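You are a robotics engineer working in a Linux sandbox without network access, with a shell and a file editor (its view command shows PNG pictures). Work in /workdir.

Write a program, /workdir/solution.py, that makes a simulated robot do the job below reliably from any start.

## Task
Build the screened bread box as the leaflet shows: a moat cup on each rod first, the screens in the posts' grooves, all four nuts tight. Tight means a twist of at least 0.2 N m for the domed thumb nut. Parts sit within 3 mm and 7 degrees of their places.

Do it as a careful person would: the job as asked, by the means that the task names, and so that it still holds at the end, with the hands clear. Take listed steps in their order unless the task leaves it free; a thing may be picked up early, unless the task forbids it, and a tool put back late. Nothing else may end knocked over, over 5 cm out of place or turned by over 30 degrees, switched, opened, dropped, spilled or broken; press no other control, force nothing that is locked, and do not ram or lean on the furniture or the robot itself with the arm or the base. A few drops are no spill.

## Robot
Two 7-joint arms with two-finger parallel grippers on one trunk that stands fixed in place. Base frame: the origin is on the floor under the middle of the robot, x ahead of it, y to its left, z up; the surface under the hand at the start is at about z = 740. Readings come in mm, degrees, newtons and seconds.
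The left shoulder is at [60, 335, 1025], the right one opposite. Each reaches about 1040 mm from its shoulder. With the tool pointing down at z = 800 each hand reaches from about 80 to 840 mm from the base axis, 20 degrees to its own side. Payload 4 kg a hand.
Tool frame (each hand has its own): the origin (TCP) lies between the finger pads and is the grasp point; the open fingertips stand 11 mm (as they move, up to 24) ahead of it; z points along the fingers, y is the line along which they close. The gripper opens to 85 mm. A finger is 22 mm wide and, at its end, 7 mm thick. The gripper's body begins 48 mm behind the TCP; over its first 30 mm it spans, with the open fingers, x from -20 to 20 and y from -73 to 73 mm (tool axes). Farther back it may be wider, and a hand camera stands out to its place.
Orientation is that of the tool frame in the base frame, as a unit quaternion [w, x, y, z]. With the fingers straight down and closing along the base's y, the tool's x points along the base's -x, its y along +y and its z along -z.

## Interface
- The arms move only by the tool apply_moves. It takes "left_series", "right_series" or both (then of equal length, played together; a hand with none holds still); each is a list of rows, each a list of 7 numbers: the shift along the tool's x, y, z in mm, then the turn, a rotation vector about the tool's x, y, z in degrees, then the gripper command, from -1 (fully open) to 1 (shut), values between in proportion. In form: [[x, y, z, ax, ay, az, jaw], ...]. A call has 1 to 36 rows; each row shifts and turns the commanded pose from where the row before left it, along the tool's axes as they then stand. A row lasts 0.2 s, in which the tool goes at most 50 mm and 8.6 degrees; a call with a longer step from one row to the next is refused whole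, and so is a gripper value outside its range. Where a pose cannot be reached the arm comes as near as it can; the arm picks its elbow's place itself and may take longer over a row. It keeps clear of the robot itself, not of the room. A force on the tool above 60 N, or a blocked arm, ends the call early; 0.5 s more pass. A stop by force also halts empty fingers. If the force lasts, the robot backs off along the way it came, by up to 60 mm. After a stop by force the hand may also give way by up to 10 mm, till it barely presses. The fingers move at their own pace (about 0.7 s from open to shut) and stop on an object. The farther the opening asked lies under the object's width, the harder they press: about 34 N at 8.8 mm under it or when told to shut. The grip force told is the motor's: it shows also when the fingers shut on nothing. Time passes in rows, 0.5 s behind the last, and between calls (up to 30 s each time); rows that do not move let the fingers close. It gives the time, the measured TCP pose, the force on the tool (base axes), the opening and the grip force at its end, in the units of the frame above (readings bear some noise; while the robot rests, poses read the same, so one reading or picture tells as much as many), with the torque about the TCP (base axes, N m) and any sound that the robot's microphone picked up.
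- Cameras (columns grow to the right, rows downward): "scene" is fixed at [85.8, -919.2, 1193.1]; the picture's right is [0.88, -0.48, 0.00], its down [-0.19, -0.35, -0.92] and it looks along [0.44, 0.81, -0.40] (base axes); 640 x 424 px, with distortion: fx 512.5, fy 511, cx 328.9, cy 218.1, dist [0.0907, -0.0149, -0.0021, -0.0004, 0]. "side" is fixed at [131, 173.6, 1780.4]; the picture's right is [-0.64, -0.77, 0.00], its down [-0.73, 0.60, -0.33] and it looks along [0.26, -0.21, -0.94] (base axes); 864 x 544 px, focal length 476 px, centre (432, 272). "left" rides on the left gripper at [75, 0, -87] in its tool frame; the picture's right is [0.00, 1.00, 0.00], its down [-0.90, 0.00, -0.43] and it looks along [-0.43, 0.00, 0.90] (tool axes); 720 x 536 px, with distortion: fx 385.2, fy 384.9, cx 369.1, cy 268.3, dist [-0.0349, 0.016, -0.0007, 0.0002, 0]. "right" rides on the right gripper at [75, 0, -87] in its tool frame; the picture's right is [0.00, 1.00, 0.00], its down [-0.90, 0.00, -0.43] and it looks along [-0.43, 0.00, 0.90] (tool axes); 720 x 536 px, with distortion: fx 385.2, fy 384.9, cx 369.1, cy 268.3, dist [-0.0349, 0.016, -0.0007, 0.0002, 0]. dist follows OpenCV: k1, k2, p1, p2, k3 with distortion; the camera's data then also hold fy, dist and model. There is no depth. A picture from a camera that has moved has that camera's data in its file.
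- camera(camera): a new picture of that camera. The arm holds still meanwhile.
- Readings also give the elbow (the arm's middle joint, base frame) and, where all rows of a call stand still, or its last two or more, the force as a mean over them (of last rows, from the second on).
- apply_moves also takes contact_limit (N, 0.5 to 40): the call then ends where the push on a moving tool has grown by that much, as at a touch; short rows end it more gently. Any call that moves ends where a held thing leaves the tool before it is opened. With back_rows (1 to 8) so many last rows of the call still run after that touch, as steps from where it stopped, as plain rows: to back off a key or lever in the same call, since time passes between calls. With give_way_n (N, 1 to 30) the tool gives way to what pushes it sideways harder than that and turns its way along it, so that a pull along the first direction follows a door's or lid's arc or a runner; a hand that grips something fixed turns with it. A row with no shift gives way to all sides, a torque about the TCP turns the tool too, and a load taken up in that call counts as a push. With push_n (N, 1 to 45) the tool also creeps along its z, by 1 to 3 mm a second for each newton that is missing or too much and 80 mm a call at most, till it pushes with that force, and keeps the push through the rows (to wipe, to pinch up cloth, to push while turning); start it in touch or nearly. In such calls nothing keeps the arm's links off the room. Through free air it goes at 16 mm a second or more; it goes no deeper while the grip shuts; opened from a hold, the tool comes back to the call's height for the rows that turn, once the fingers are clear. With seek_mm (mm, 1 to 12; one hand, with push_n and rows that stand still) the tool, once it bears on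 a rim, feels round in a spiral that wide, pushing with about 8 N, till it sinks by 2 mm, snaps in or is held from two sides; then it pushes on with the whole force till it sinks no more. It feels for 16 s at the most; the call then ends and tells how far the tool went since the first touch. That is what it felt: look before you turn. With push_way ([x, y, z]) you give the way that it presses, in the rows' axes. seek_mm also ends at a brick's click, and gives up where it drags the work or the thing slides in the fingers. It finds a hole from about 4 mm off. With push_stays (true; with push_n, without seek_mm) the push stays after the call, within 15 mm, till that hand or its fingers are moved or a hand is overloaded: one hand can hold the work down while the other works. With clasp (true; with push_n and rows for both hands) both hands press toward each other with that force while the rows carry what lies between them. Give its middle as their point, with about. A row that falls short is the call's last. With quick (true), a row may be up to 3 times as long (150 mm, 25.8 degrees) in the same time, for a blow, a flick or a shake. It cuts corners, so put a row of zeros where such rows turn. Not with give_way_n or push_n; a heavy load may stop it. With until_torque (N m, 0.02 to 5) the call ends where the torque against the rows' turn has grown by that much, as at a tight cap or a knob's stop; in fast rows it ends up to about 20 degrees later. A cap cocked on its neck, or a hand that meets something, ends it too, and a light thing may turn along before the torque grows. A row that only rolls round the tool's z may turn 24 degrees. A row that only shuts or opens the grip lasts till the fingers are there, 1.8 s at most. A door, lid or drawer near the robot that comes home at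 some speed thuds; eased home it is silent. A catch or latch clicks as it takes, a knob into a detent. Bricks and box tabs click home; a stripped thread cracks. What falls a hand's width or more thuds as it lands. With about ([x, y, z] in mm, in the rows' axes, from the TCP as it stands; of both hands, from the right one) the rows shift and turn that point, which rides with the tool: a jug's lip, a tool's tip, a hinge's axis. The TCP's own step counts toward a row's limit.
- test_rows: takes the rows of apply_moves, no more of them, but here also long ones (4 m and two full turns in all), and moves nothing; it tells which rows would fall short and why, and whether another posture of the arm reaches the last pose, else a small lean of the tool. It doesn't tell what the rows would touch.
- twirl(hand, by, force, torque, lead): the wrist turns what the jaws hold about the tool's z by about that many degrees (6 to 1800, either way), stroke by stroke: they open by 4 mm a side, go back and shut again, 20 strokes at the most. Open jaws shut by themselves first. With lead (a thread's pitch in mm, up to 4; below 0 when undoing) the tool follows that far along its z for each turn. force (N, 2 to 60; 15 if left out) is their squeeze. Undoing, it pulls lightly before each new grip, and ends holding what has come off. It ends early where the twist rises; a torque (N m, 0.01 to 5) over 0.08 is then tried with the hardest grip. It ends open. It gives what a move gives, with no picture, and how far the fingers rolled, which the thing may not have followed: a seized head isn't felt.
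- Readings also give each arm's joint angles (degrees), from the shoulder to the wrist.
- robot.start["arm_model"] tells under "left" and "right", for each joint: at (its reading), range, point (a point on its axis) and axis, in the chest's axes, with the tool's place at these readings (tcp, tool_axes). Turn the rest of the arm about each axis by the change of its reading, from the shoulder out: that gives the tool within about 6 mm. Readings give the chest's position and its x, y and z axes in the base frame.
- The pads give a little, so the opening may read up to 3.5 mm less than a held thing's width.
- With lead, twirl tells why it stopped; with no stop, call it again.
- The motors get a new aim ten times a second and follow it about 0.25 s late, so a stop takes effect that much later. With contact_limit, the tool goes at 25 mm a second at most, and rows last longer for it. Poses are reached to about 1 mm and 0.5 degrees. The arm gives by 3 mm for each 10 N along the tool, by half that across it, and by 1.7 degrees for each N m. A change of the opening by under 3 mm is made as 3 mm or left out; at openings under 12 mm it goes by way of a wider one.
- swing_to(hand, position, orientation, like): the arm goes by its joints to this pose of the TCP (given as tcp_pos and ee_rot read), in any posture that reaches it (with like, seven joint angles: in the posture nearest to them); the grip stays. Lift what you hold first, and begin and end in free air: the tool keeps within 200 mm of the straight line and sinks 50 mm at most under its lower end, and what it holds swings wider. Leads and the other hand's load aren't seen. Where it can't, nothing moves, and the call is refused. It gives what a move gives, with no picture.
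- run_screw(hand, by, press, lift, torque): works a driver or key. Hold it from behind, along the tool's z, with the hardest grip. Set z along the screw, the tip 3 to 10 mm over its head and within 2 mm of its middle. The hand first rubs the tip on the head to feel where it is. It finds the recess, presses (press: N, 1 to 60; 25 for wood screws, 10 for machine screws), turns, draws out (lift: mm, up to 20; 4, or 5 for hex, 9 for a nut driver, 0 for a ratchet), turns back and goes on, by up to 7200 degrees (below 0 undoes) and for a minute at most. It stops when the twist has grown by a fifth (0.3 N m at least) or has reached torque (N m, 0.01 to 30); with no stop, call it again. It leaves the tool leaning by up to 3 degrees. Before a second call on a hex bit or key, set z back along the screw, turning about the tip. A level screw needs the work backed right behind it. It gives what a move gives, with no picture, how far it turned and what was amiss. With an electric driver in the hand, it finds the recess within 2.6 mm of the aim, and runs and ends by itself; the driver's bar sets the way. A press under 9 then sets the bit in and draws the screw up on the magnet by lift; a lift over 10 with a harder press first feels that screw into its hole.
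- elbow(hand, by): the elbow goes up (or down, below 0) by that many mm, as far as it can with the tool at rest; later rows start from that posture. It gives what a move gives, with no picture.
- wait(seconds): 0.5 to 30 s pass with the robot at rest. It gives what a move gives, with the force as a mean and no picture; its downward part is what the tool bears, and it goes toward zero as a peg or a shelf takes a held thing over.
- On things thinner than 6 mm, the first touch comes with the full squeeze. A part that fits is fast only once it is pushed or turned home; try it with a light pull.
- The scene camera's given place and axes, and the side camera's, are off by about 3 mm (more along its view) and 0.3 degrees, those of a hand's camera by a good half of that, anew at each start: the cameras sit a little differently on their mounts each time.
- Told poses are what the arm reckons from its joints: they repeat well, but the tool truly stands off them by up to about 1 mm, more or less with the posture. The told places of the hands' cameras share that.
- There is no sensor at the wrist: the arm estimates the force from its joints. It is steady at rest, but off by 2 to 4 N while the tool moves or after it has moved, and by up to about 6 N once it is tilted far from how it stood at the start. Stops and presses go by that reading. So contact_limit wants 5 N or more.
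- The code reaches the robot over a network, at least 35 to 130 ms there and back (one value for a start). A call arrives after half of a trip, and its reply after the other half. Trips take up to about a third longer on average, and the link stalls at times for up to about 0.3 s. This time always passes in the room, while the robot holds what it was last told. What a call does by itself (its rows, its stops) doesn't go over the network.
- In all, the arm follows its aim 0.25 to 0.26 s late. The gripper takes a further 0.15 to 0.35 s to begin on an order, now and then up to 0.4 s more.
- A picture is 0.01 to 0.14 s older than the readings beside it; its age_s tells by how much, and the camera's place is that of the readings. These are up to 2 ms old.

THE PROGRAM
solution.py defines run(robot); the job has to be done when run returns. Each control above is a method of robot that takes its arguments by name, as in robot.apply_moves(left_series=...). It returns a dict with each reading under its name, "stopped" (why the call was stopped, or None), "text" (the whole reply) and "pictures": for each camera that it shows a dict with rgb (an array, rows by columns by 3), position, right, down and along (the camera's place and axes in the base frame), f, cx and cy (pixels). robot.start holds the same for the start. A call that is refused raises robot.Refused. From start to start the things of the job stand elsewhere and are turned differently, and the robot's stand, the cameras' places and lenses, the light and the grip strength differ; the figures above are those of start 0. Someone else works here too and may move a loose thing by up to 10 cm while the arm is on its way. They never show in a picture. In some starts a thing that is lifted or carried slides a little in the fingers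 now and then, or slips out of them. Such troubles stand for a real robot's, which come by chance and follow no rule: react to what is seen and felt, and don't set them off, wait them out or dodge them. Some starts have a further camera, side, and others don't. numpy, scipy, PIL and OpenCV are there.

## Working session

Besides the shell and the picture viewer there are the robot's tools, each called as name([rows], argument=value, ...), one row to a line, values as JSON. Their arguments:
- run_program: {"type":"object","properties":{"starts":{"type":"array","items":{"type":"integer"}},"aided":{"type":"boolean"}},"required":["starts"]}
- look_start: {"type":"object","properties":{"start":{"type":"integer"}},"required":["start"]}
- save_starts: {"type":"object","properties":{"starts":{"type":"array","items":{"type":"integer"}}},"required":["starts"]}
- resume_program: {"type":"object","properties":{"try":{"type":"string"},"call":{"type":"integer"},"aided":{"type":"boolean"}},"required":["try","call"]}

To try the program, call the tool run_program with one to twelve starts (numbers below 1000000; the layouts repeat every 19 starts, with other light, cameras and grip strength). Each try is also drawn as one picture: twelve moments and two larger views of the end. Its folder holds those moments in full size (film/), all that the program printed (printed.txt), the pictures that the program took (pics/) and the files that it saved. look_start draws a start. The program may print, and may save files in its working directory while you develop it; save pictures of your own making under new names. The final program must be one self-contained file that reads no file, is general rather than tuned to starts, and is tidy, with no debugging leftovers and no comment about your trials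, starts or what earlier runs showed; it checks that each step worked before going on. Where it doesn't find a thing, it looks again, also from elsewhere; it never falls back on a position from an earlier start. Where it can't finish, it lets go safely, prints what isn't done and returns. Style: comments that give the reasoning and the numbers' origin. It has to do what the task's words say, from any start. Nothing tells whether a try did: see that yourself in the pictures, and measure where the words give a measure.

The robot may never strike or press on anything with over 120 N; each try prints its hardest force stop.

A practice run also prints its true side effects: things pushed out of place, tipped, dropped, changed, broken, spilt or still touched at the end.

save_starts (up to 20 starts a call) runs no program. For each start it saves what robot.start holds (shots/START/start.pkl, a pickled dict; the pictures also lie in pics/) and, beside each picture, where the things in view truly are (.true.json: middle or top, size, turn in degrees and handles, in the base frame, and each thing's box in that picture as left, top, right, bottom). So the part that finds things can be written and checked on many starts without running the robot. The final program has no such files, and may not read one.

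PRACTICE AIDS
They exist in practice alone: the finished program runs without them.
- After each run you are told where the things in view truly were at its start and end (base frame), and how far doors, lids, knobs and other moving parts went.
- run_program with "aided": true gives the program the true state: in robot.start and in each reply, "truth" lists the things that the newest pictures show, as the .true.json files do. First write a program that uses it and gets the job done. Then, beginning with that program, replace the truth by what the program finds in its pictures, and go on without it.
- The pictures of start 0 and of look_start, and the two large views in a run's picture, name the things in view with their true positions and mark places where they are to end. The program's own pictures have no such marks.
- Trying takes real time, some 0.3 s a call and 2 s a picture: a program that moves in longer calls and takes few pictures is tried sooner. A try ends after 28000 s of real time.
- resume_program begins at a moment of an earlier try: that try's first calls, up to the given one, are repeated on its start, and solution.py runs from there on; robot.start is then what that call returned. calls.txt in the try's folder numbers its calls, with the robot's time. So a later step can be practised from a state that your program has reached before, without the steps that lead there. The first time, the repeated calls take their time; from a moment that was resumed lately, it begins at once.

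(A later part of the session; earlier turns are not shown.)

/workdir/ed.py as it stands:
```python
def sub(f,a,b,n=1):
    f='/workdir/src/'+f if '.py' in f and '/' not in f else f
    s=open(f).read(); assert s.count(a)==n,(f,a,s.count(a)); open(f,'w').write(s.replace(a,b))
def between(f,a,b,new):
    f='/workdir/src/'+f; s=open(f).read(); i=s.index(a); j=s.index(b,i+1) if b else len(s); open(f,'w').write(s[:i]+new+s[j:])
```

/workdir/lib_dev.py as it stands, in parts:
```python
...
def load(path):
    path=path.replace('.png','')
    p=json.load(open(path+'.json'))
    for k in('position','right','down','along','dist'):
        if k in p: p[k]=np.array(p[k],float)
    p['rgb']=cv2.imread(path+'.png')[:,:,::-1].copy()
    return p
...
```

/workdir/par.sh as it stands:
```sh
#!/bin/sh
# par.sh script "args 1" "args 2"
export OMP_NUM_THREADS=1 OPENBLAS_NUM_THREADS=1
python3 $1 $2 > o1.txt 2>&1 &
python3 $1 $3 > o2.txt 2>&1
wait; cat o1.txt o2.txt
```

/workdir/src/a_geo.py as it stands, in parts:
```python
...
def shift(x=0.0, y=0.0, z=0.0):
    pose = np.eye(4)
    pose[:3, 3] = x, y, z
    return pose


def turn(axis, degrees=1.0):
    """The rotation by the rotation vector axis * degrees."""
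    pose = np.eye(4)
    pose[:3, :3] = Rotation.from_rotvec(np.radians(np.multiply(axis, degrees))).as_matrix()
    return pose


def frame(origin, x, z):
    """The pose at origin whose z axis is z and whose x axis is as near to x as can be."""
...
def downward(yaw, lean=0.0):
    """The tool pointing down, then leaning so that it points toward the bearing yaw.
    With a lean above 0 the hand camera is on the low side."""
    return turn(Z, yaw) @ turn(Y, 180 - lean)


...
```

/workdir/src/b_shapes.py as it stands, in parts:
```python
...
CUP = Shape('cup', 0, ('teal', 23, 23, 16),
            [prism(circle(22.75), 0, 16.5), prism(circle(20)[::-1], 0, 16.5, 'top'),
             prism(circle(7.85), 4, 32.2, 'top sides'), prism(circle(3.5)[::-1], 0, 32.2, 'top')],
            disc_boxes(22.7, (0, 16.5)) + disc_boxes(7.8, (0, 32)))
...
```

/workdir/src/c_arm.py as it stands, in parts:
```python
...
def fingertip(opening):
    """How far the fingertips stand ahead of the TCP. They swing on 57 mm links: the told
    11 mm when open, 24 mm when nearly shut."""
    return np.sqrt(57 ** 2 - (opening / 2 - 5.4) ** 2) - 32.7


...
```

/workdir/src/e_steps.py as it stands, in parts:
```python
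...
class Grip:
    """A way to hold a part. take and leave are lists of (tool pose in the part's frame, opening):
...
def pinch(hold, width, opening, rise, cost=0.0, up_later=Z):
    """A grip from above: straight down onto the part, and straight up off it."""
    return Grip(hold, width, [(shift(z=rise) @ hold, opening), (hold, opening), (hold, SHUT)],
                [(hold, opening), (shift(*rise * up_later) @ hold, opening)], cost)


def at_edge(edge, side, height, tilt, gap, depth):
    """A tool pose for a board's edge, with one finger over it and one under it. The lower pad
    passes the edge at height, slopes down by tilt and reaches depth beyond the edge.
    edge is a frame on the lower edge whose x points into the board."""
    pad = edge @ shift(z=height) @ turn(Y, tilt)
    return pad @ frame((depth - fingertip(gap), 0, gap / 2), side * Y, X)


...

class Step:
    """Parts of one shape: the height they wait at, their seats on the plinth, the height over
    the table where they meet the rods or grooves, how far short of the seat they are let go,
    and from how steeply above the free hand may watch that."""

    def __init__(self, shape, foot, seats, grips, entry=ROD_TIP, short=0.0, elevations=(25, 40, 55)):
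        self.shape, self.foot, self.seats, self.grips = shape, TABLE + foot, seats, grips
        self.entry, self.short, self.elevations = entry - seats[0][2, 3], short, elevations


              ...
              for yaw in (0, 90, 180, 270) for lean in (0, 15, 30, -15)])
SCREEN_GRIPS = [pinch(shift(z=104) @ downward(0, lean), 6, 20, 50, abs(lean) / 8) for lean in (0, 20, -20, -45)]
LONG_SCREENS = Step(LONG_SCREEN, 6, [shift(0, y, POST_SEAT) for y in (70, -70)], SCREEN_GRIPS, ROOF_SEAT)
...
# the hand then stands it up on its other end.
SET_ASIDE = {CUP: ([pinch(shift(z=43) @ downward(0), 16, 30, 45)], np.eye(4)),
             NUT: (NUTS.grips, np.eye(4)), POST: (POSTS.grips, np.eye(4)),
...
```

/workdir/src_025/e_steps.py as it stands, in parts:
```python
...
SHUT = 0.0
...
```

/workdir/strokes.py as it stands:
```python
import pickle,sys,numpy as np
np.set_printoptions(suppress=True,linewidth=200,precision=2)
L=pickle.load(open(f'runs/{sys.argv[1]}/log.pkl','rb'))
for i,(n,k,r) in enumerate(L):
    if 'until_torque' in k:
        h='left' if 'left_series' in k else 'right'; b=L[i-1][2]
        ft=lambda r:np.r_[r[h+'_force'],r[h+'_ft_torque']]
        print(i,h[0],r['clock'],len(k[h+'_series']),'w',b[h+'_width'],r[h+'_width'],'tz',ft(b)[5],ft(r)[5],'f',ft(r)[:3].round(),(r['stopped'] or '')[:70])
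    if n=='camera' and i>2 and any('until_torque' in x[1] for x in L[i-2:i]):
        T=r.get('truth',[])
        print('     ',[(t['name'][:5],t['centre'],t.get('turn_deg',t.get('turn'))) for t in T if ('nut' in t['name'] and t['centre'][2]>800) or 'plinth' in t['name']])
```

```bash
cd /workdir; python strokes.py 026_start12; python - <<'EOF'
import pickle
L=pickle.load(open('/workdir/runs/026_start12/log.pkl','rb'))
for i,(n,k,r) in enumerate(L):
    if 'until_torque' in k and r['stopped']: print(r['text']); break
print([t for t in L[-6][2].get('truth',[])][:1])
print({r.get('sound') for n,k,r in L if isinstance(r.get('sound'),str)}, L[-1][2].keys())
EOF
```

```text
87 l 200.1 18 w 24.3 24.3 tz -0.04 -0.15 f [-2.  3.  1.] 
91 l 211.3 18 w 24.3 24.3 tz -0.06 -0.15 f [-1.  2.  1.] 
95 l 221.9 18 w 24.3 24.3 tz -0.03 -0.24 f [-3.  3.  2.] 
99 l 235.9 18 w 24.7 24.3 tz -0.18 -0.07 f [-2.  4.  2.] 
      [('bread', [664.0, -1.0, 831.0], None)]
104 l 248.8 18 w 24.3 24.3 tz -0.13 0.04 f [-2.  3.  2.] 
108 l 260.2 18 w 25.1 24.7 tz 0.02 -0.05 f [-3.  4.  2.] 
112 l 274.1 18 w 25.1 24.7 tz -0.21 -0.16 f [-2.  3.  3.] 
116 l 285.3 18 w 25.1 24.7 tz -0.04 -0.04 f [-3.  4.  3.] 
      [('bread', [664.0, -2.0, 831.0], None)]
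121 l 294.1 18 w 25.1 25.1 tz -0.2 -0.2 f [ 1. -1.  2.] stopped in row 4 (left hand): the torque grew by the amount asked; the
      [('bread', [662.0, 1.0, 831.0], None)]
126 l 303.0 18 w 25.8 25.5 tz -0.14 -0.17 f [-2.  4.  1.] 
130 l 314.2 18 w 25.5 25.1 tz -0.09 -0.09 f [-1.  2.  2.] 
134 l 325.4 18 w 24.7 24.7 tz -0.07 0.03 f [-2.  4.  1.] 
      [('bread', [665.0, -2.0, 831.0], None)]
139 l 337.5 18 w 25.5 24.7 tz -0.08 -0.07 f [-2.  2.  3.] 
143 l 351.3 18 w 24.7 24.7 tz -0.16 -0.03 f [-1. -3.  1.] stopped in row 18 (left hand): the torque grew by the amount asked; th
      [('bread', [664.0, -2.0, 831.0], None)]
148 l 362.1 18 w 25.5 25.5 tz -0.11 -0.13 f [-2.  3. -1.] 
152 l 372.9 18 w 25.1 25.1 tz -0.01 -0.16 f [-1.  1.  2.] 
      [('bread', [663.0, -1.0, 831.0], None)]
157 l 383.7 18 w 24.7 24.7 tz -0.02 -0.02 f [-0.  2. -0.] 
161 l 394.6 18 w 24.7 24.7 tz -0.06 -0.01 f [-2.  3.  1.] 
165 l 405.5 18 w 24.7 24.7 tz 0.0 -0.09 f [-0.  0.  1.] 
169 l 416.7 18 w 24.7 24.7 tz -0.08 -0.09 f [-2.  1.  1.] 
      [('bread', [664.0, -1.0, 831.0], None)]
174 l 427.9 18 w 24.7 24.7 tz -0.2 -0.18 f [-1. -3.  1.] stopped in row 11 (left hand): the torque grew by the amount asked; th
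      [('bread', [664.0, 1.0, 831.0], None)]
179 l 437.3 18 w 25.5 24.7 tz -0.06 -0.12 f [ 1. -3.  2.] stopped in row 12 (left hand): the torque grew by the amount asked; th
      [('bread', [664.0, 1.0, 831.0], None)]
184 l 444.9 18 w 25.1 24.7 tz -0.06 -0.21 f [ 1. -1.  1.] stopped in row 7 (left hand): the torque grew by the amount asked; the
      [('bread', [664.0, 2.0, 831.0], None)]
195 r 471.5 18 w 24.3 24.3 tz 0.01 0.07 f [-2. -0. -0.] 
199 r 482.3 18 w 24.3 24.3 tz 0.15 0.09 f [-2.  0. -1.] 
203 r 493.1 18 w 24.3 24.3 tz 0.1 0.03 f [-2. -2.  0.] 
207 r 504.2 18 w 24.3 24.7 tz 0.03 0.16 f [-2. -1. -1.] 
      [('bread', [664.0, 2.0, 831.0], None)]
212 r 516.3 18 w 24.3 24.3 tz 0.18 0.16 f [-2.  1. -0.] 
216 r 527.9 18 w 24.7 24.7 tz 0.22 0.01 f [-5. -3. -1.] 
220 r 539.1 18 w 24.7 24.7 tz 0.04 0.19 f [-2. -2.  1.] 
224 r 550.0 18 w 24.7 24.7 tz 0.14 0.01 f [-4. -2.  1.] 
      [('bread', [663.0, 2.0, 831.0], None)]
229 r 560.9 18 w 24.7 24.7 tz 0.17 0.11 f [-3. -3. -1.] 
233 r 571.7 18 w 24.7 24.7 tz 0.06 -0.13 f [-3. -2.  0.] 
237 r 582.5 18 w 24.7 24.7 tz 0.17 0.13 f [-5. -2.  0.] 
241 r 593.7 18 w 24.7 24.7 tz -0.02 0.04 f [-3. -1. -0.] 
      [('bread', [663.0, 2.0, 831.0], None)]
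246 r 604.6 18 w 24.7 24.7 tz 0.15 0.03 f [-4. -2. -1.] 
250 r 615.7 18 w 24.7 24.7 tz 0.17 0.14 f [-4. -2.  1.] 
254 r 626.5 18 w 24.7 24.7 tz 0.12 0.16 f [-4. -2. -1.] 
258 r 638.1 18 w 24.7 24.7 tz 0.04 0.33 f [-4. -2.  0.] 
      [('bread', [663.0, 2.0, 831.0], None)]
263 r 649.6 18 w 24.7 24.7 tz 0.02 0.1 f [-4. -1. -1.] 
267 r 663.8 18 w 24.7 24.7 tz -0.1 0.06 f [-4. -2. -1.] 
271 r 675.0 18 w 24.7 24.7 tz 0.14 -0.03 f [-5. -2. -0.] 
275 r 686.9 18 w 24.7 24.7 tz 0.14 0.39 f [-6. -1. -2.] 
      [('bread', [663.0, 4.0, 831.0], None)]
280 r 699.7 18 w 25.1 24.7 tz 0.17 0.11 f [-6. -1. -1.] 
284 r 712.1 18 w 24.7 24.7 tz 0.08 0.38 f [-0. -1. -0.] 
288 r 725.1 18 w 24.7 24.7 tz 0.11 0.25 f [-2. -0.  1.] 
292 r 734.7 18 w 24.7 25.1 tz 0.03 0.09 f [-1. -1. -1.] stopped in row 8 (right hand): the torque grew by the amount asked; th
      [('bread', [664.0, 2.0, 831.0], None)]
297 r 740.9 18 w 24.7 25.8 tz 0.0 -0.06 f [-3.  1. -1.] stopped in row 4 (right hand): the torque grew by the amount asked; th
      [('bread', [663.0, 2.0, 831.0], None)]
clock: 294.1
left_tcp_pos: [591.1, 86.1, 937.1]
left_ee_rot: [0.005, 0.825, 0.566, -0.003]
left_force: [0.7, -1.0, 2.1]
left_ft_torque: [0.2, -0.03, -0.2]
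left_width: 25.1
left_grasp_force: 21.2
left_joint angles: [32.2, 42.4, 16.4, 65.2, -12.0, 73.8, -85.5]
left_elbow: [304.1, 183.1, 1335.0]
right_tcp_pos: [424.9, -497.7, 1115.4]
right_ee_rot: [0.001, 0.976, -0.217, 0.0]
right_force: [-0.8, 0.0, -0.1]
right_ft_torque: [-0.13, -0.16, -0.05]
right_width: 38.0
right_grasp_force: 0.2
right_joint angles: [-24.1, 12.0, 0.9, 80.1, -0.1, 87.9, -0.1]
right_elbow: [137.0, -371.2, 1436.1]
left joints allow a turn about the tool's z of: [300.0, -100.0]
chest position: [0.1, -0.1, 1024.7]
chest axes: [[1.0, 0.0, 0.0], [0.0, 1.0, 0.0], [0.0, 0.0, 1.0]]
stopped in row 4 (left hand): the torque grew by the amount asked; the commanded pose is now the measured one
[{'name': 'bread box plinth', 'centre': [663.0, 2.0, 831.0], 'size': [236.0, 196.0, 181.0], 'yaw': -91.0, 'tilt': 0, 'foot_top_z': [740.0, 921.0]}]
set() dict_keys(['stopped', 'text', 'clock', 'left_tcp_pos', 'left_ee_rot', 'left_force', 'left_ft_torque', 'left_width', 'left_grasp_force', 'left_joint angles', 'left_elbow', 'right_tcp_pos', 'right_ee_rot', 'right_force', 'right_ft_torque', 'right_width', 'right_grasp_force', 'right_joint angles', 'right_elbow', 'chest position', 'chest axes', 'truth', 'pictures'])
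```

```bash
cd /workdir; cat > strokes2.py <<'EOF'
import pickle,sys,numpy as np
np.set_printoptions(suppress=True,linewidth=200,precision=2)
for run in sys.argv[1:]:
  L=pickle.load(open(f'runs/{run}/log.pkl','rb')); out=[]; last=0
  for i,(n,k,r) in enumerate(L):
    if 'until_torque' in k:
        h='left' if 'left_series' in k else 'right'; a=L[i+1][2]
        if i-last>8: out.append(f"\n{h} grasp {r[h+'_grasp_force']}:")
        last=i
        out.append(f"{r[h+'_ft_torque'][2]-a[h+'_ft_torque'][2]:.2f}{'*' if r['stopped'] else ''}")
  print(run,*out)
EOF
python strokes2.py 026_start0 026_start12; python - <<'EOF'
import pickle,glob
out={}
for f in sorted(glob.glob('/workdir/runs/02[0-5]_*/log.pkl')):
    L=pickle.load(open(f,'rb'))
    out[f.split('_')[1].split('/')[0]]=max(max(r.get('left_grasp_force',0),r.get('right_grasp_force',0)) for n,k,r in L)
print(out)
EOF
```

```text
026_start0 
left grasp 33.6: 0.03 0.01 0.04 0.09 0.01 0.03 0.05 0.05 0.03 0.05 0.03 0.05 0.05 0.07 0.02 0.02 0.00 0.05 -0.01 0.04 -0.27* -0.16* -0.12* 
left grasp 33.7: 0.01 0.02 0.05 0.00 0.11 0.07 0.05 -0.04 -0.03 0.11 0.03 0.18 -0.04 0.06 0.02 0.00 0.07 0.08 0.08 0.31 0.00* 0.05* -0.03*
026_start12 
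left grasp 21.5: -0.08 -0.08 -0.01 0.03 0.02 0.02 0.03 0.06 0.00* -0.08 0.01 0.09 0.01 -0.03* 0.11 0.03 0.07 0.08 -0.03 0.10 -0.02* -0.14* -0.12* 
right grasp 20.7: 0.00 0.00 0.00 -0.02 -0.03 -0.03 -0.04 0.05 -0.05 -0.08 0.19 0.06 -0.11 0.01 0.21 0.10 0.06 0.03 -0.01 0.29 0.19 0.11 0.15 0.03* -0.16*
{'start0': 34.5, 'start1': 28.7, 'start2': 44.7, 'start11': 23.5, 'start5': 31.4, 'start6': 23.3, 'start3': 23.4, 'start9': 29.6}
```

View /workdir/layouts.png

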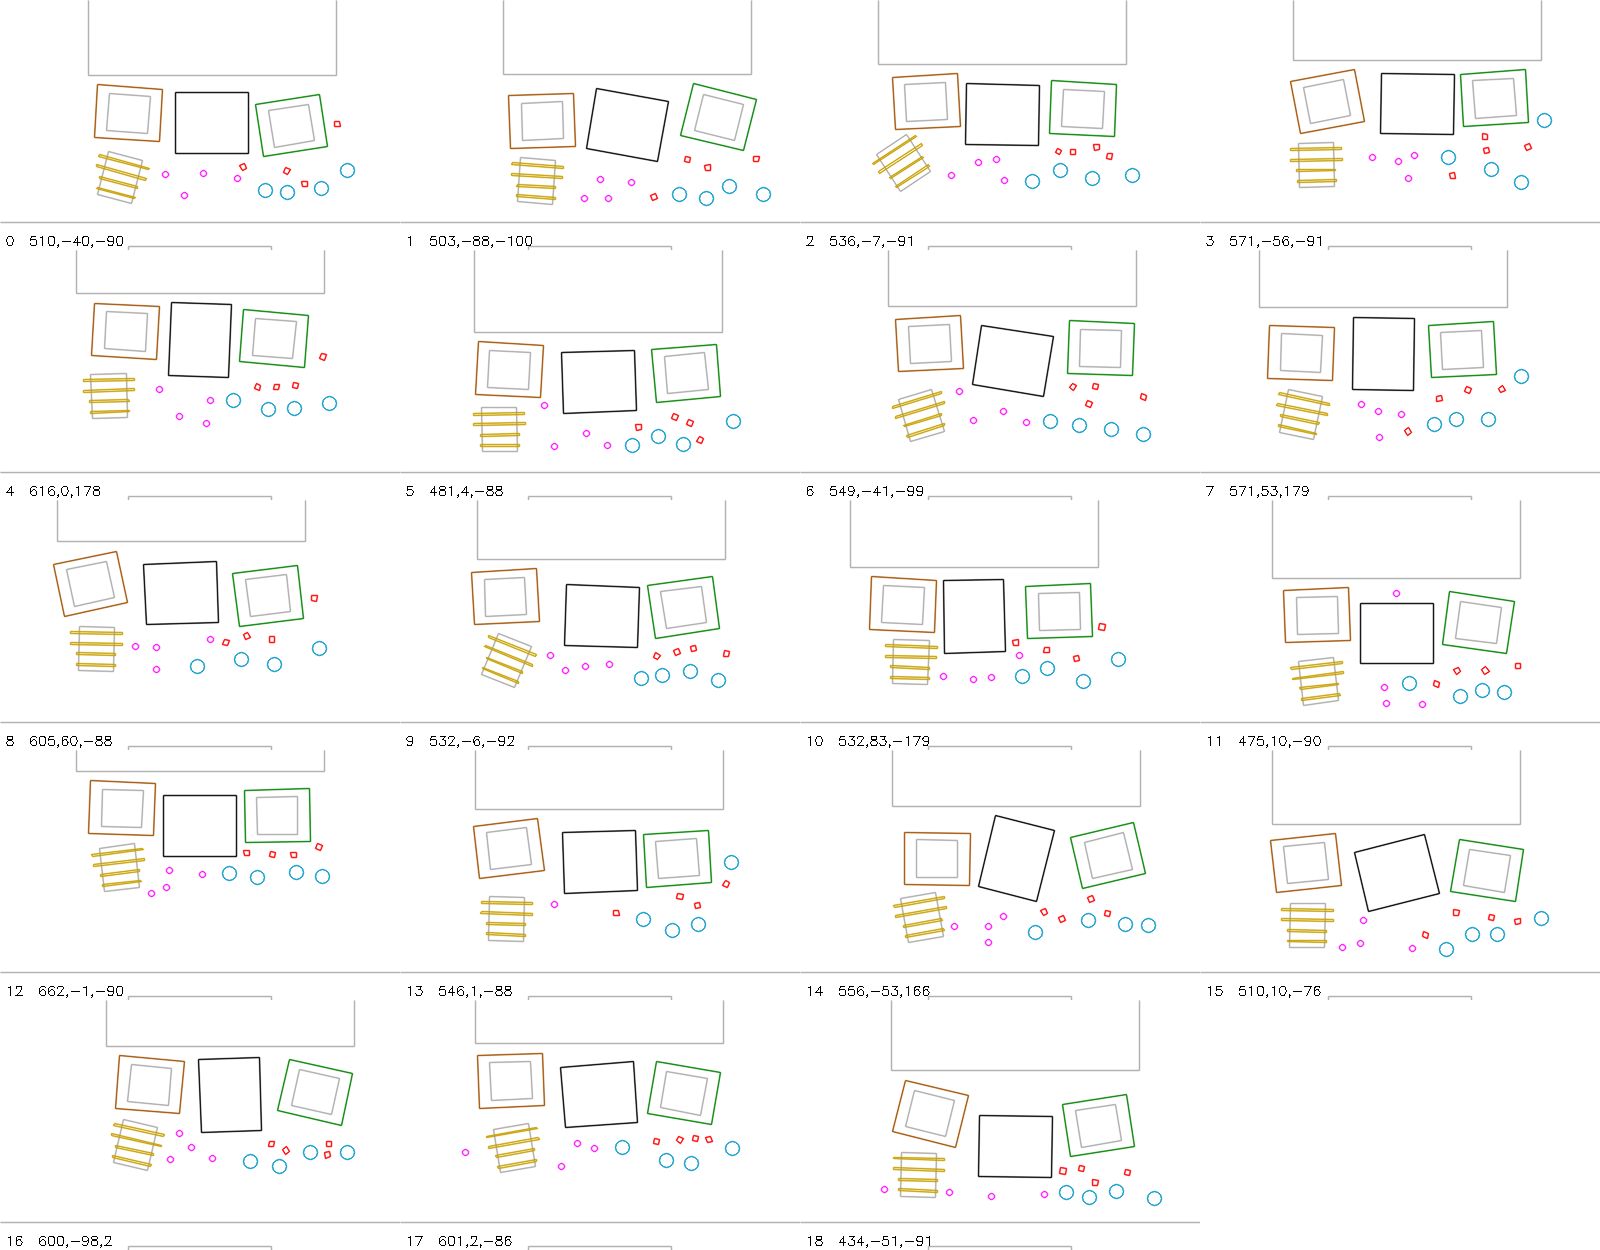

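```bash
cd /workdir; cat worlds.py dev.py; ls runs | tr '\n' ' '; ls shots | tr '\n' ' '; python why.py CUPS 18
```

```text
"""runs the survey offline on recorded pictures; checks it against the truth and saves the worlds for the mock"""
from dev import *
out={}
for run in sys.argv[2:]:
    R=[]
    for r in replay(run):
        R.append(r)
        if len(R)==12: break
    arms=R[0][1]; T=true_things([t for r in R for t in r[3]])
    fk=Fake(); fk.start=pickle.load(open('shots/0/start.pkl','rb')); job=Job(fk); job.arms=[arms['left'],arms['right']]
    job.look_around=lambda:[r[2] for r in R]; t0=time.process_time(); ok=job.survey(); err={}
    for t in job.things:
        d=min([(np.linalg.norm((o.pose-t.pose)[:2,3]),abs(wrap(yaw_of(o.pose)-yaw_of(t.pose),t.shape.period or 1))) for o in T if o.shape is t.shape] or [(99,0)])
        err.setdefault(t.shape.name[:5],[]).append(f'{d[0]:.0f}'+(f'/{d[1]:.0f}' if d[1]>4 and t.shape is not NUT else ''))
    n=int(run.split('start')[1])%19
    print(run,n,ok,f'{time.process_time()-t0:.0f}s',' '.join(f"{k}:{','.join(v)}" for k,v in err.items()),flush=True)
    out[n]=([(t.shape.name,t.pose) for t in job.things],{getattr(k,'name',k):np.array(v) for k,v in job.fixtures.items()})
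pickle.dump(out,open(sys.argv[1],'wb'))
import glob,pickle,json,time,sys,os
def note(*a,**k): pass
for _f in sorted(glob.glob('/workdir/src/*.py')): exec(compile(open(_f).read(),_f,'exec'))
np.set_printoptions(suppress=True,linewidth=170,precision=2)
KIND={'bread box plinth':PLINTH,'rimmed floor board':FLOOR,'green roof board':ROOF,'moat cup':CUP,'grooved post':POST,'long fly screen':LONG_SCREEN,'short fly screen':SHORT_SCREEN,'domed thumb nut':NUT}
class Fake:
    class Refused(Exception): pass
    def camera(s,camera): return s.reply
def replay(run,model_from=None):
    """yields (index, arms, shot, truth) for each camera call of a logged run"""
    d=f'/workdir/runs/{run}'; L=pickle.load(open(d+'/log.pkl','rb'))
    st=dict(L[0][2])
    if 'arm_model' not in st: st['arm_model']=pickle.load(open('/workdir/shots/0/start.pkl','rb'))['arm_model']
    fk=Fake(); arms={n:Arm(fk,n,st) for n in('left','right')}
    arms['left'].other,arms['right'].other=arms['right'],arms['left']
    files={c:[f for f in sorted(glob.glob(f'{d}/pics/*_{c}.png'),key=lambda f:int(f.split('/')[-1].split('_')[0])) if '/000_' not in f] for c in arms}
    for i,(n,k,r) in enumerate(L):
        if n=='camera':
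            c=k['camera']
            if c not in arms: continue
            f=files[c].pop(0); p=dict(r['pictures'][c]); p['rgb']=cv2.imread(f)[:,:,::-1].copy()
            fk.reply={'pictures':{c:p}}; sh=arms[c].look(); sh.file=f; sh.arm=arms[c]; sh.i=i
            yield i,arms,sh,r.get('truth',[])
        elif 'refused' not in r and i:
            st.update(r)
            for c,a in arms.items():
                if k.get('hand')==c or c+'_series' in k: a.link=Link(a.pose,TOOL_SPREAD)
def true_things(truths):
    T=[]
    for t in truths:
        sh=KIND[t['name']]; p=np.array([*t['centre'][:2],t['foot_top_z'][0]])
        if any(o.shape is sh and np.linalg.norm(o.pose[:3,3]-p)<12 for o in T): continue
        th=Thing(sh,upright(p,t['yaw']),sliding(sh,20,10)); th.true=th.pose; T.append(th)
    return T
def draw(shot,seen,scale=2,box_=None):
    im=cv2.resize(shot.rgb[:,:,::-1],None,fx=scale,fy=scale,interpolation=cv2.INTER_CUBIC)
    for s in seen:
        if s.shot is not shot: continue
        m=s.pull(np.zeros(1),1.0)[0]
        for p,w in zip(s.pixels,m):
            cv2.circle(im,tuple(np.round(((p+.5)*scale-.5)*8).astype(int).tolist()),8,(0,255,0) if w>.4 else (0,0,255),-1,cv2.LINE_AA,3)
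    if box_ is not None:
        x0,y0,x1,y1=[int(v*scale) for v in box_]; im=im[max(y0,0):y1,max(x0,0):x1]
    return im
def draw_boxes(shot,boxes,im,scale=2,col=(255,0,255)):
    for b in boxes:
        for ax in range(3):
            o=[a for a in range(3) if a!=ax]
            for s1 in(1,-1):
                for s2 in(1,-1):
                    P=b[0]+s1*b[1+o[0]]*b[4,o[0]]+s2*b[1+o[1]]*b[4,o[1]]+np.linspace(-1,1,12)[:,None]*b[1+ax]*b[4,ax]
                    px,ok=shot.project(P)
                    for j in range(11):
                        if ok[j] and ok[j+1]: cv2.line(im,tuple((px[j]*scale).astype(int).tolist()),tuple((px[j+1]*scale).astype(int).tolist()),col,1,cv2.LINE_AA)
    return im
SURVEYS=[r.split('/')[-1] for r in sorted(glob.glob('/workdir/runs/01[89]_*'))]
def survey_data(run):
    R=list(replay(run)); return R[0][1],[r[2] for r in R],true_things([t for r in R for t in r[3]])
SH={s.name:s for s in [*KIND.values(),FALLEN_POST]}
class Re:
    """rebuilds the job of a logged run just after (after=True) or before a note at a call number"""
    def __init__(s,run,call,after=True,tag=None):
        d=f'/workdir/runs/{run}'; L=s.L=pickle.load(open(d+'/log.pkl','rb')); S=pickle.load(open(d+'/snap.pkl','rb'))
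        k=[i for i,x in enumerate(S) if x['call']==call and tag in(None,x['tag'])][0]; now=S[k]; sn=now if after else S[k-1]
        fk=Fake(); fk.start=dict(L[0][2]); job=s.job=Job(fk); st=job.arms[0].state; arms={a.name:a for a in job.arms}
        for a,m in zip(job.arms,sn['mounts']): a.mount=Link(m,MOUNT_SPREAD/6)
        job.fixtures=sn['fixtures'] if isinstance(sn['fixtures'],dict) else {'all':sn['fixtures']}; job.things=[]
        for j,(n,p,c) in enumerate(sn['things']):
            t=Thing(SH[n],p,sliding(SH[n],2,2)); job.things.append(t)
            if n=='plinth': job.plinth=t
            elif c=='plinth': t.carrier=job.plinth; t.link=Link(inv(job.plinth.pose)@p,spread_of(.7,1))
            if now['things'][j][2] in arms:
                c=now['things'][j][2]; t.carrier=arms[c]; src=sn if sn['things'][j][2]==c else now
                lp=inv(src['tools'][c=='right'])@src['things'][j][1]; t.link=Link(lp,spread_of((3,.7,3),(1.5,3,1.5),inv(lp)))
                if 'expected' in now: t.link.expected=now['expected'][j]
        s.part=job.things[now['part']] if now['part'] is not None else None
        files={c:[f for f in sorted(glob.glob(f'{d}/pics/*_{c}.png'),key=lambda f:int(f.split('/')[-1].split('_')[0])) if '/000_' not in f] for c in arms}
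        pics=[]; n=len(now['cams'])
        for i,(nm,kw,r) in enumerate(L[:call+1]):
            if nm=='camera': pics.append((kw['camera'],r,files[kw['camera']].pop(0)))
            elif i and 'refused' not in r: st.update(r)
        for a in job.arms: a.aim=a.pose; a.link=Link(a.pose,TOOL_SPREAD)
        s.shots=[]; s.truth=[]; s.pics=pics[-n:]; s.fk=fk
        for c,r,f in s.pics: s.shots.append(s.look(c)); s.truth+=r.get('truth',[])
        s.eyes=[arms[c] for c,_,_ in s.pics]
        if after:
            for a,p in zip(job.arms,sn['tools']): a.link.pose=p
    def look(s,name):
        c,r,f=[p for p in s.pics if p[0]==name][0]
        p=dict(r['pictures'][c]); p['rgb']=cv2.imread(f)[:,:,::-1].copy(); s.fk.reply={'pictures':{c:p}}
        sh=Arm.look([a for a in s.job.arms if a.name==c][0]); sh.file=f; return sh
    def live(s):
        for a in s.job.arms: a.look=(lambda n:lambda:s.last.append(s.look(n)) or s.last[-1])(a.name)
        s.last=[]
    def show(s,out='v1.png',scale=1.3,shots=None,raw=False):
        shots=shots or s.shots; seen=sightings(s.job.things,shots,[],3)
        im=np.hstack([draw(x,[] if raw else seen,scale) for x in shots]); cv2.imwrite(out,im); return seen
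002_start0 003_start0 004_start0 005_start0 006_start0 007_start0 007_start1 007_start12 007_start4 008_start0 009_start0 010_start0 011_start0 012_start0 013_start0 014_start0 015_start0 016_start0 017_start0 018_start20 018_start21 018_start22 018_start24 018_start25 018_start26 018_start27 018_start28 018_start29 018_start30 019_start23 019_start31 019_start33 019_start34 019_start35 019_start36 019_start37 020_start0 021_start0 021_start1 021_start2 022_start0 022_start1 023_start0 023_start1 023_start11 023_start2 023_start5 023_start6 024_start0 024_start1 024_start2 024_start6 025_start0 025_start1 025_start2 025_start3 025_start6 025_start9 026_start0 026_start12 0 1 10 11 12 13 14 15 16 17 18 2 3 4 5 6 7 8 9 layout 18 [432.95 -51.65] -91
   take g0 [ 283. -216.] yaw30 dir30 cam[-0.7 -0.4] gap 15 l:s22 e23/-inf p-40 - 
   take g0 [ 283. -216.] yaw45 dir45 cam[-0.5 -0.6] gap 6 l:s34 e3/-inf p-40 - 
   take g0 [ 283. -216.] yaw-90 dir-90 cam[-0.   0.8] gap 2 l:s2 e30/-inf p40 r:s16 e25/25 p40 [ 355. -204.  792.]
   take g0 [ 283. -216.] yaw-75 dir-75 cam[-0.2  0.7] gap 16 l:s5 e29/-inf p40 r:s16 e21/21 p40 
   take g0 [ 283. -216.] yaw-60 dir-60 cam[-0.4  0.7] gap 14 l:s5 e29/29 p40 r:s20 e14/14 p40 
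   take g0 [ 288. -377.] yaw0 dir0 cam[-0.8 -0. ] gap 20 l:s28 e3/-inf p-40 - 
   take g0 [ 288. -377.] yaw15 dir15 cam[-0.8 -0.2] gap 20 l:s40 e-99/-inf p-40 - 
   take g0 [ 288. -377.] yaw45 dir45 cam[-0.5 -0.6] gap 19 - r:s35 e-5/-inf p40 
   take g0 [ 288. -377.] yaw60 dir60 cam[-0.4 -0.7] gap 5 - r:s29 e4/3 p40 
   take g0 [ 288. -377.] yaw-15 dir-15 cam[-0.8  0.2] gap 20 l:s18 e42/-inf p-40 - 
   take g0 [ 268. -290.] yaw-0 dir-0 cam[-0.8  0. ] gap 14 l:s13 e46/-inf p-40 - 
   take g0 [ 268. -290.] yaw15 dir15 cam[-0.8 -0.2] gap 20 l:s23 e26/-inf p-40 - 
   take g0 [ 268. -290.] yaw30 dir30 cam[-0.7 -0.4] gap 20 l:s36 e-99/-inf p-40 - 
   take g0 [ 268. -290.] yaw-105 dir-105 cam[0.2 0.8] gap 0 l:s5 e45/35 p40 r:s18 e21/20 p40 [ 313. -306.  792.]
   take g0 [ 268. -290.] yaw-90 dir-90 cam[0.  0.8] gap 4 l:s5 e41/32 p40 r:s22 e15/15 p40 [ 313. -306.  792.]
   take g0 [ 268. -290.] yaw-75 dir-75 cam[-0.2  0.8] gap 15 l:s5 e41/41 p40 r:s27 e8/8 p40 
   take g0 [ 268. -290.] yaw-60 dir-60 cam[-0.4  0.7] gap 1 l:s6 e42/42 p40 r:s32 e1/0 p40 [-45.   0. 500.]
   take g0 [ 265. -499.] yaw15 dir15 cam[-0.8 -0.2] gap 20 - r:s32 e-3/-inf p40 
   take g0 [ 265. -499.] yaw30 dir30 cam[-0.7 -0.4] gap 20 - r:s25 e7/6 p40 
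   take g0 [ 265. -499.] yaw45 dir45 cam[-0.6 -0.5] gap 20 - r:s20 e15/14 p40 
   take g0 [ 265. -499.] yaw60 dir60 cam[-0.4 -0.7] gap 20 - r:s15 e23/23 p40 
   take g0 [ 265. -499.] yaw75 dir75 cam[-0.2 -0.8] gap 20 - r:s15 e29/29 p40 
   take g0 [ 265. -499.] yaw90 dir90 cam[-0.  -0.8] gap 20 - r:s16 e32/32 p40 
   take g0 [ 265. -499.] yaw105 dir105 cam[ 0.2 -0.8] gap 20 - r:s17 e26/26 p40 
   take g0 [ 265. -499.] yaw120 dir120 cam[ 0.4 -0.7] gap 20 - r:s17 e22/22 p40 
   take g0 [ 265. -499.] yaw135 dir135 cam[ 0.5 -0.6] gap 20 - r:s18 e20/20 p40 
   take g0 [ 265. -499.] yaw150 dir150 cam[ 0.7 -0.4] gap 20 - r:s18 e21/21 p40 
   take g0 [ 265. -499.] yaw165 dir165 cam[ 0.8 -0.2] gap 20 - r:s17 e23/23 p40 
   take g0 [ 265. -499.] yaw180 dir180 cam[ 0.8 -0. ] gap 9 - r:s17 e28/28 p40 
   take g0 [ 265. -499.] yaw-165 dir-165 cam[0.8 0.2] gap 8 - r:s16 e31/30 p40 
   take g0 [ 265. -499.] yaw-120 dir-120 cam[0.4 0.7] gap -2 l:s28 e-99/-inf p7 r:s20 e13/12 p40 [ 338. -419.  793.]
   take g0 [ 265. -499.] yaw-105 dir-105 cam[0.2 0.8] gap 7 l:s21 e28/-inf p34 r:s26 e4/4 p40 
   take g0 [ 265. -499.] yaw-90 dir-90 cam[0.  0.8] gap 5 l:s17 e38/-inf p37 r:s33 e-5/-inf p40 
   take g0 [ 265. -499.] yaw-75 dir-75 cam[-0.2  0.8] gap 19 l:s16 e24/-inf p-14 - 
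   take g0 [ 265. -499.] yaw-60 dir-60 cam[-0.4  0.7] gap 20 l:s19 e37/-inf p-40 - 
   take g0 [ 265. -499.] yaw-45 dir-45 cam[-0.5  0.6] gap 20 l:s24 e25/-inf p-40 - 
   take g0 [ 265. -499.] yaw-30 dir-30 cam[-0.7  0.4] gap 20 l:s32 e-99/-inf p-40 - 
   place g0 [ 501. -143.] yaw-91 dir-91 cam[0.  0.8] gap 0 l:s0 e48/43 p40 r:s14 e24/24 p40 [505.  37. 839.]
   place g0 [ 501. -143.] yaw-76 dir-76 cam[-0.2  0.8] gap 0 l:s0 e44/39 p40 r:s11 e37/31 p40 [505.  37. 839.]
   place g0 [ 501. -143.] yaw-61 dir-61 cam[-0.4  0.7] gap 6 l:s0 e39/39 p40 r:s8 e48/32 p40 
   place g0 [ 501. -143.] yaw-46 dir-46 cam[-0.5  0.6] gap 6 l:s1 e40/40 p40 r:s3 e37/33 p40 
   place g0 [ 501. -143.] yaw-31 dir-31 cam[-0.7  0.4] gap 6 l:s3 e42/42 p40 r:s1 e30/30 p40 
   place g0 [ 501. -143.] yaw-1 dir-1 cam[-0.8  0. ] gap 0 l:s7 e45/45 p40 r:s16 e13/13 p40 [ 361. -140.  839.]
   place g0 [ 501. -143.] yaw44 dir44 cam[-0.6 -0.5] gap 5 l:s23 e21/21 p40 r:s18 e12/12 p40 
   place g0 [ 501. -143.] yaw59 dir59 cam[-0.4 -0.7] gap 6 l:s35 e-99/-inf p15 r:s12 e18/18 p40 
   place g0 [ 501. -143.] yaw74 dir74 cam[-0.2 -0.7] gap 6 - r:s4 e27/27 p40 
   place g0 [ 501. -143.] yaw89 dir89 cam[-0.  -0.8] gap 6 - r:s1 e38/31 p40 
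   place g0 [ 501. -143.] yaw104 dir104 cam[ 0.2 -0.8] gap 6 - r:s4 e48/33 p40 
   place g0 [ 501. -143.] yaw119 dir119 cam[ 0.4 -0.7] gap 4 - r:s7 e40/35 p40 [ 800. -302.  878.]
   place g0 [ 501. -143.] yaw-121 dir-121 cam[0.4 0.7] gap 6 l:s0 e43/30 p40 r:s20 e-99/-inf p40 
   place g0 [ 501. -143.] yaw-106 dir-106 cam[0.2 0.7] gap 0 l:s0 e57/36 p40 r:s16 e12/12 p40 [505.  37. 839.]
   place g0 [ 361. -140.] yaw-91 dir-91 cam[0.  0.8] gap 0 l:s0 e31/31 p40 r:s17 e29/29 p40 [365.  40. 839.]
   place g0 [ 361. -140.] yaw-76 dir-76 cam[-0.2  0.8] gap 0 l:s6 e26/26 p40 r:s16 e38/30 p40 [365.  40. 839.]
   place g0 [ 361. -140.] yaw-61 dir-61 cam[-0.4  0.7] gap 6 l:s8 e23/23 p40 r:s13 e32/30 p40 
   place g0 [ 361. -140.] yaw-46 dir-46 cam[-0.5  0.6] gap 6 l:s8 e23/23 p40 r:s9 e25/25 p40 
   place g0 [ 361. -140.] yaw-31 dir-31 cam[-0.7  0.4] gap 6 l:s6 e28/28 p40 r:s14 e16/16 p40 
   place g0 [ 361. -140.] yaw-16 dir-16 cam[-0.7  0.2] gap 6 l:s5 e36/35 p40 r:s23 e6/6 p40 
   place g0 [ 361. -140.] yaw-1 dir-1 cam[-0.8  0. ] gap 3 l:s7 e42/36 p40 r:s31 e-3/-inf p40 [ 355. -204.  792.]
   place g0 [ 361. -140.] yaw179 dir179 cam[ 0.8 -0. ] gap 0 l:s27 e-99/-inf p40 r:s16 e18/18 p40 [ 501. -143.  839.]
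   place g0 [ 361. -140.] yaw-151 dir-151 cam[0.7 0.4] gap 6 l:s8 e33/31 p40 r:s17 e11/11 p40 
   place g0 [ 361. -140.] yaw-136 dir-136 cam[0.6 0.5] gap 6 l:s3 e49/37 p40 r:s18 e12/12 p40 
   place g0 [ 361. -140.] yaw-121 dir-121 cam[0.4 0.7] gap 6 l:s0 e52/36 p40 r:s19 e15/15 p40 
   place g0 [ 361. -140.] yaw-106 dir-106 cam[0.2 0.7] gap 0 l:s0 e41/30 p40 r:s18 e21/21 p40 [365.  40. 839.]
   place g0 [365.  40.] yaw-76 dir-76 cam[-0.2  0.8] gap 0 l:s22 e7/7 p40 r:s23 e14/13 p40 [358. 262. 798.]
   place g0 [365.  40.] yaw-61 dir-61 cam[-0.4  0.7] gap 2 l:s28 e1/0 p40 r:s20 e26/-inf p40 [325. 263. 798.]
   place g0 [365.  40.] yaw-46 dir-46 cam[-0.5  0.6] gap 6 l:s31 e-3/-inf p40 r:s16 e39/30 p40 
   place g0 [365.  40.] yaw-31 dir-31 cam[-0.7  0.4] gap 6 l:s30 e-1/-inf p40 r:s11 e47/30 p40 
   place g0 [365.  40.] yaw-16 dir-16 cam[-0.7  0.2] gap 6 l:s24 e4/4 p40 r:s6 e36/31 p40 
   place g0 [365.  40.] yaw-1 dir-1 cam[-0.8  0. ] gap 6 l:s17 e13/12 p40 r:s6 e28/28 p40 
   place g0 [365.  40.] yaw14 dir14 cam[-0.8 -0.2] gap 6 l:s10 e22/22 p40 r:s12 e19/19 p40 
   place g0 [365.  40.] yaw29 dir29 cam[-0.7 -0.4] gap 6 l:s8 e31/31 p40 r:s17 e12/12 p40 
   place g0 [365.  40.] yaw44 dir44 cam[-0.6 -0.5] gap 6 l:s12 e39/31 p40 r:s21 e9/8 p40 
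   place g0 [365.  40.] yaw59 dir59 cam[-0.4 -0.7] gap 6 l:s16 e39/30 p40 r:s20 e9/9 p40 
   place g0 [365.  40.] yaw74 dir74 cam[-0.2 -0.7] gap 0 l:s19 e28/-inf p40 r:s17 e13/13 p40 [ 361. -140.  839.]
   place g0 [365.  40.] yaw89 dir89 cam[-0.  -0.8] gap 0 l:s21 e18/18 p40 r:s10 e20/20 p40 [ 361. -140.  839.]
   place g0 [365.  40.] yaw104 dir104 cam[ 0.2 -0.8] gap 0 l:s22 e10/10 p40 r:s2 e29/29 p40 [ 361. -140.  839.]
   place g0 [365.  40.] yaw119 dir119 cam[ 0.4 -0.7] gap 6 l:s22 e4/4 p40 r:s1 e40/31 p40 
   place g0 [365.  40.] yaw134 dir134 cam[ 0.5 -0.6] gap 6 l:s22 e-99/-inf p40 r:s5 e50/35 p40 
   place g0 [365.  40.] yaw149 dir149 cam[ 0.7 -0.4] gap 6 l:s20 e3/3 p40 r:s8 e38/32 p40 
   place g0 [365.  40.] yaw179 dir179 cam[ 0.8 -0. ] gap 0 l:s14 e15/15 p40 r:s15 e13/13 p40 [505.  37. 839.]
   place g0 [365.  40.] yaw-151 dir-151 cam[0.7 0.4] gap 6 l:s10 e35/31 p40 r:s28 e-99/-inf p40 
   place g0 [365.  40.] yaw-136 dir-136 cam[0.6 0.5] gap 6 l:s8 e46/33 p40 r:s31 e-99/-inf p40 
   place g0 [365.  40.] yaw-121 dir-121 cam[0.4 0.7] gap 6 l:s5 e36/30 p40 r:s33 e-99/-inf p40 
   place g0 [505.  37.] yaw-91 dir-91 cam[0.  0.8] gap 6 l:s0 e42/35 p40 r:s37 e-99/-inf p40 
   place g0 [505.  37.] yaw-76 dir-76 cam[-0.2  0.8] gap 6 l:s0 e32/30 p40 r:s29 e4/4 p40 
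   place g0 [505.  37.] yaw-61 dir-61 cam[-0.4  0.7] gap 6 l:s7 e25/24 p40 r:s18 e23/23 p40 
   place g0 [505.  37.] yaw-46 dir-46 cam[-0.5  0.6] gap 6 l:s11 e19/19 p40 r:s12 e39/30 p40 
   place g0 [505.  37.] yaw-31 dir-31 cam[-0.7  0.4] gap 6 l:s13 e18/18 p40 r:s7 e54/31 p40 
   place g0 [505.  37.] yaw-1 dir-1 cam[-0.8  0. ] gap 0 l:s5 e26/26 p40 r:s3 e39/39 p40 [365.  40. 839.]
   place g0 [505.  37.] yaw29 dir29 cam[-0.7 -0.4] gap 6 l:s4 e42/37 p40 r:s4 e27/27 p40 
   place g0 [505.  37.] yaw44 dir44 cam[-0.6 -0.5] gap 6 l:s7 e52/30 p40 r:s5 e26/26 p40 
   place g0 [505.  37.] yaw59 dir59 cam[-0.4 -0.7] gap 6 l:s12 e38/30 p40 r:s2 e29/29 p40 
   place g0 [505.  37.] yaw74 dir74 cam[-0.2 -0.7] gap 0 l:s16 e23/23 p40 r:s0 e35/31 p40 [ 501. -143.  839.]
   place g0 [505.  37.] yaw89 dir89 cam[-0.  -0.8] gap 0 l:s23 e8/8 p40 r:s0 e44/36 p40 [ 501. -143.  839.]
   place g0 [505.  37.] yaw104 dir104 cam[ 0.2 -0.8] gap 0 l:s30 e-99/-inf p40 r:s0 e55/36 p40 [ 501. -143.  839.]
   place g0 [505.  37.] yaw119 dir119 cam[ 0.4 -0.7] gap 5 l:s34 e-99/-inf p40 r:s2 e47/31 p40 
   place g0 [505.  37.] yaw-121 dir-121 cam[0.4 0.7] gap 6 l:s4 e42/31 p40 - 
   place g0 [505.  37.] yaw-106 dir-106 cam[0.2 0.7] gap 6 l:s1 e53/33 p40 - 
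```

```bash
cd /workdir; python - <<'EOF'
from ed import *
between('e_steps.py','def at_edge(','class Step:','''def at_edge(edge, side, skew, height, tilt, gap, depth):
    """A tool pose for a board's edge, with one finger over it and one under it. The lower pad
    passes the edge at height, slopes down by tilt and reaches depth beyond the edge, at an angle
    of skew. edge is a frame on the lower edge whose x points into the board."""
    pad = edge @ shift(z=height) @ turn(Y, tilt) @ turn(Z, skew)
    return pad @ frame((depth - abs(skew) / 8 - fingertip(gap), 0, gap / 2), side * Y, X)


def board_grips(shape, thickness, leave):
    """A board lies on a riser only 22 mm high, and the hand is 146 mm across its fingers. So the
    hand comes in sloping by 30 degrees, and levels out as it raises the edge and shuts.
    The rows are height, tilt, opening and depth. Grips off the middle are for more reach."""
    take = [(60, 30, 36, -25), (-2, 30, 36, -15), (-2, 30, 36, 20), (12, 25, thickness + 19, 26),
            (24, 19, thickness + 13, 26), (35, 12, thickness + 7, 26), (35, 12, SHUT, 26), (70, 0, SHUT, 26)]
    grips = []
    for bearing, side, (aside, skew) in itertools.product(range(0, shape.period, 90), (1, -1),
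                                                          ((0, 0), (33, 0), (-33, 0), (30, -15), (-30, 15))):
        at = functools.partial(at_edge, turn(Z, bearing) @ shift(-(85 if bearing % 180 else 105), aside), side, skew)
        routes = [[(at(height, tilt * (1 + abs(skew) / 200), max(opening, thickness), depth), opening)
                   for height, tilt, opening, depth in rows] for rows in (take, leave)]
        grips.append(Grip(at(0, 0, thickness, 22), thickness, *routes, abs(aside) / 4))
    return grips


''')
sub('e_steps.py','''SCREEN_GRIPS = [pinch(shift(z=104) @ downward(0, lean), 6, 20, 50, abs(lean) / 8) for lean in (0, 20, -20, -45)]''',
'''# A hand that leans steeply takes a screen beyond its middle, so as to clear the nearer rod.
SCREEN_GRIPS = [pinch(shift(beyond, 0, 104) @ downward(0, lean), 6, 20, 50, abs(lean) / 6)
                for lean, beyond in ((0, 0), (20, 0), (-20, 0), (-33, -8), (-45, -22))]''')
sub('e_steps.py','''SET_ASIDE = {CUP: ([pinch(shift(z=43) @ downward(0), 16, 30, 45)], np.eye(4)),''',
'''SET_ASIDE = {CUP: ([pinch(shift(z=19 + abs(lean) / 6) @ downward(0, lean) @ shift(z=-24), 16, 30, 45, abs(lean) / 10)
                    for lean in (0, 20, -20, -35)], np.eye(4)),''')
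EOF
sh par.sh worlds.py "w1.pkl 018_start20 018_start21 018_start22 018_start24 018_start25 018_start26 018_start27 018_start28 018_start29 018_start30" "w2.pkl 025_start0 019_start23 019_start31 019_start33 019_start34 019_start35 019_start36 019_start37" ; A= sh par.sh mock.py "12 18" "14"
```

```text
018_start20 1 True 38s plint:1 floor:0 roof:0 long :0,0 short:1,1 post:1,0,1/90,4/16 cup:0,0,0,1 nut:66,89,0,77
018_start21 2 True 41s plint:1 floor:1 roof:1 long :1,1 short:1,1 post:1,1,0,0 cup:0,1,1,1 nut:102,62,1,95
018_start22 3 True 43s plint:1 floor:2 roof:1 long :2,1 short:1,1 post:1,1,1,1 cup:1,1,1,1 nut:66,1,54,84
018_start24 5 True 41s plint:1 floor:1 roof:1 long :1,0 short:1,1 post:1,1,1,0 cup:1,1,1,1 nut:1,160,239,135
018_start25 6 True 43s plint:1 floor:0 roof:1 long :1,1 short:1,1 post:1,0,1,0 cup:0,0,0,1 nut:237,155,103,1
018_start26 7 True 43s plint:1 floor:2 roof:1 long :1,2 short:1,1 post:1,1,1,0 cup:0,0,1,1 nut:74,85,59,1
018_start27 8 True 39s plint:1 floor:1 roof:1 long :1,1 short:1,0 post:1,1,1,1 cup:1,0,0,1 nut:176,69,1,72
018_start28 9 True 38s plint:1 floor:1 roof:0 long :1,2 short:1,2 post:1,1,1,1 cup:1,1,1,1 nut:66,143,70,1
018_start29 10 True 44s plint:2 floor:2 roof:1 long :2,2 short:2,2 post:1,2,1,1 cup:1,2,2,1 nut:117,165,2,253
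018_start30 11 True 43s plint:1 floor:2 roof:0 long :2,2 short:1,1 post:1,1,1,1 cup:1,1,1,0 nut:356,53,1,117
025_start0 0 True 40s plint:1 floor:1 roof:1 long :1,1 short:1,1 post:1,1,2,1 cup:1,2,2,2 nut:1,143,97,138
019_start23 4 True 46s plint:0 floor:0 roof:1 long :1,1 short:1,0 post:1,1,0,1 cup:1,0,1,0 nut:170,189,1,109
019_start31 12 True 44s plint:1 floor:2 roof:1 long :1,1 short:3,2 post:1,1,1,1 cup:1,1,1,1 nut:124,56,1,52
019_start33 14 True 40s plint:0 floor:1 roof:1 long :2,1 short:1,1 post:0,0,1,0 cup:1,1,0,0 nut:1,58,98,162
019_start34 15 True 42s plint:1 floor:1 roof:2 long :1,2 short:2,3 post:1,1,1,1 cup:2,2,1,2 nut:110,60,224,2
019_start35 16 True 42s plint:1 floor:1 roof:0 long :1,1 short:1,0 post:1,1,1,0 cup:0,0,0,0 nut:137,79,1,90
019_start36 17 True 37s plint:1 floor:2 roof:1 long :0,2 short:1,1 post:1,1,0,0 cup:0,1,1,1 nut:123,1,91,310
019_start37 18 True 36s plint:1 floor:1 roof:1 long :2,2 short:2,1 post:1,1,0,1 cup:1,1,1,1 nut:344,519,210,1
12 t=1881 cpu=67 floorNone:l-8 over:r-30 postNone:r-4 !!there is no way for a long screen to its seat [542. 262.] roof0:r-16 strok0:r4 strok2:l0 strok1:r0 strok3:l4 [over r swing gap4 arm40 ease15]
18 t=1932 cpu=63 !!there is no way for a cup to its seat [ 288. -377.] floorNone:l-15 over:r5 over:l-7 roof0:r-27 strok0:r0 strok2:l0 strok1:r0 strok3:l0
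14 t=2019 cpu=68 cupNone:r-22 floorNone:l-13 over:r-4 roofNone:r-35 over:l-8 strok0:r0 strok2:r2 strok1:l0 strok3:r0
```

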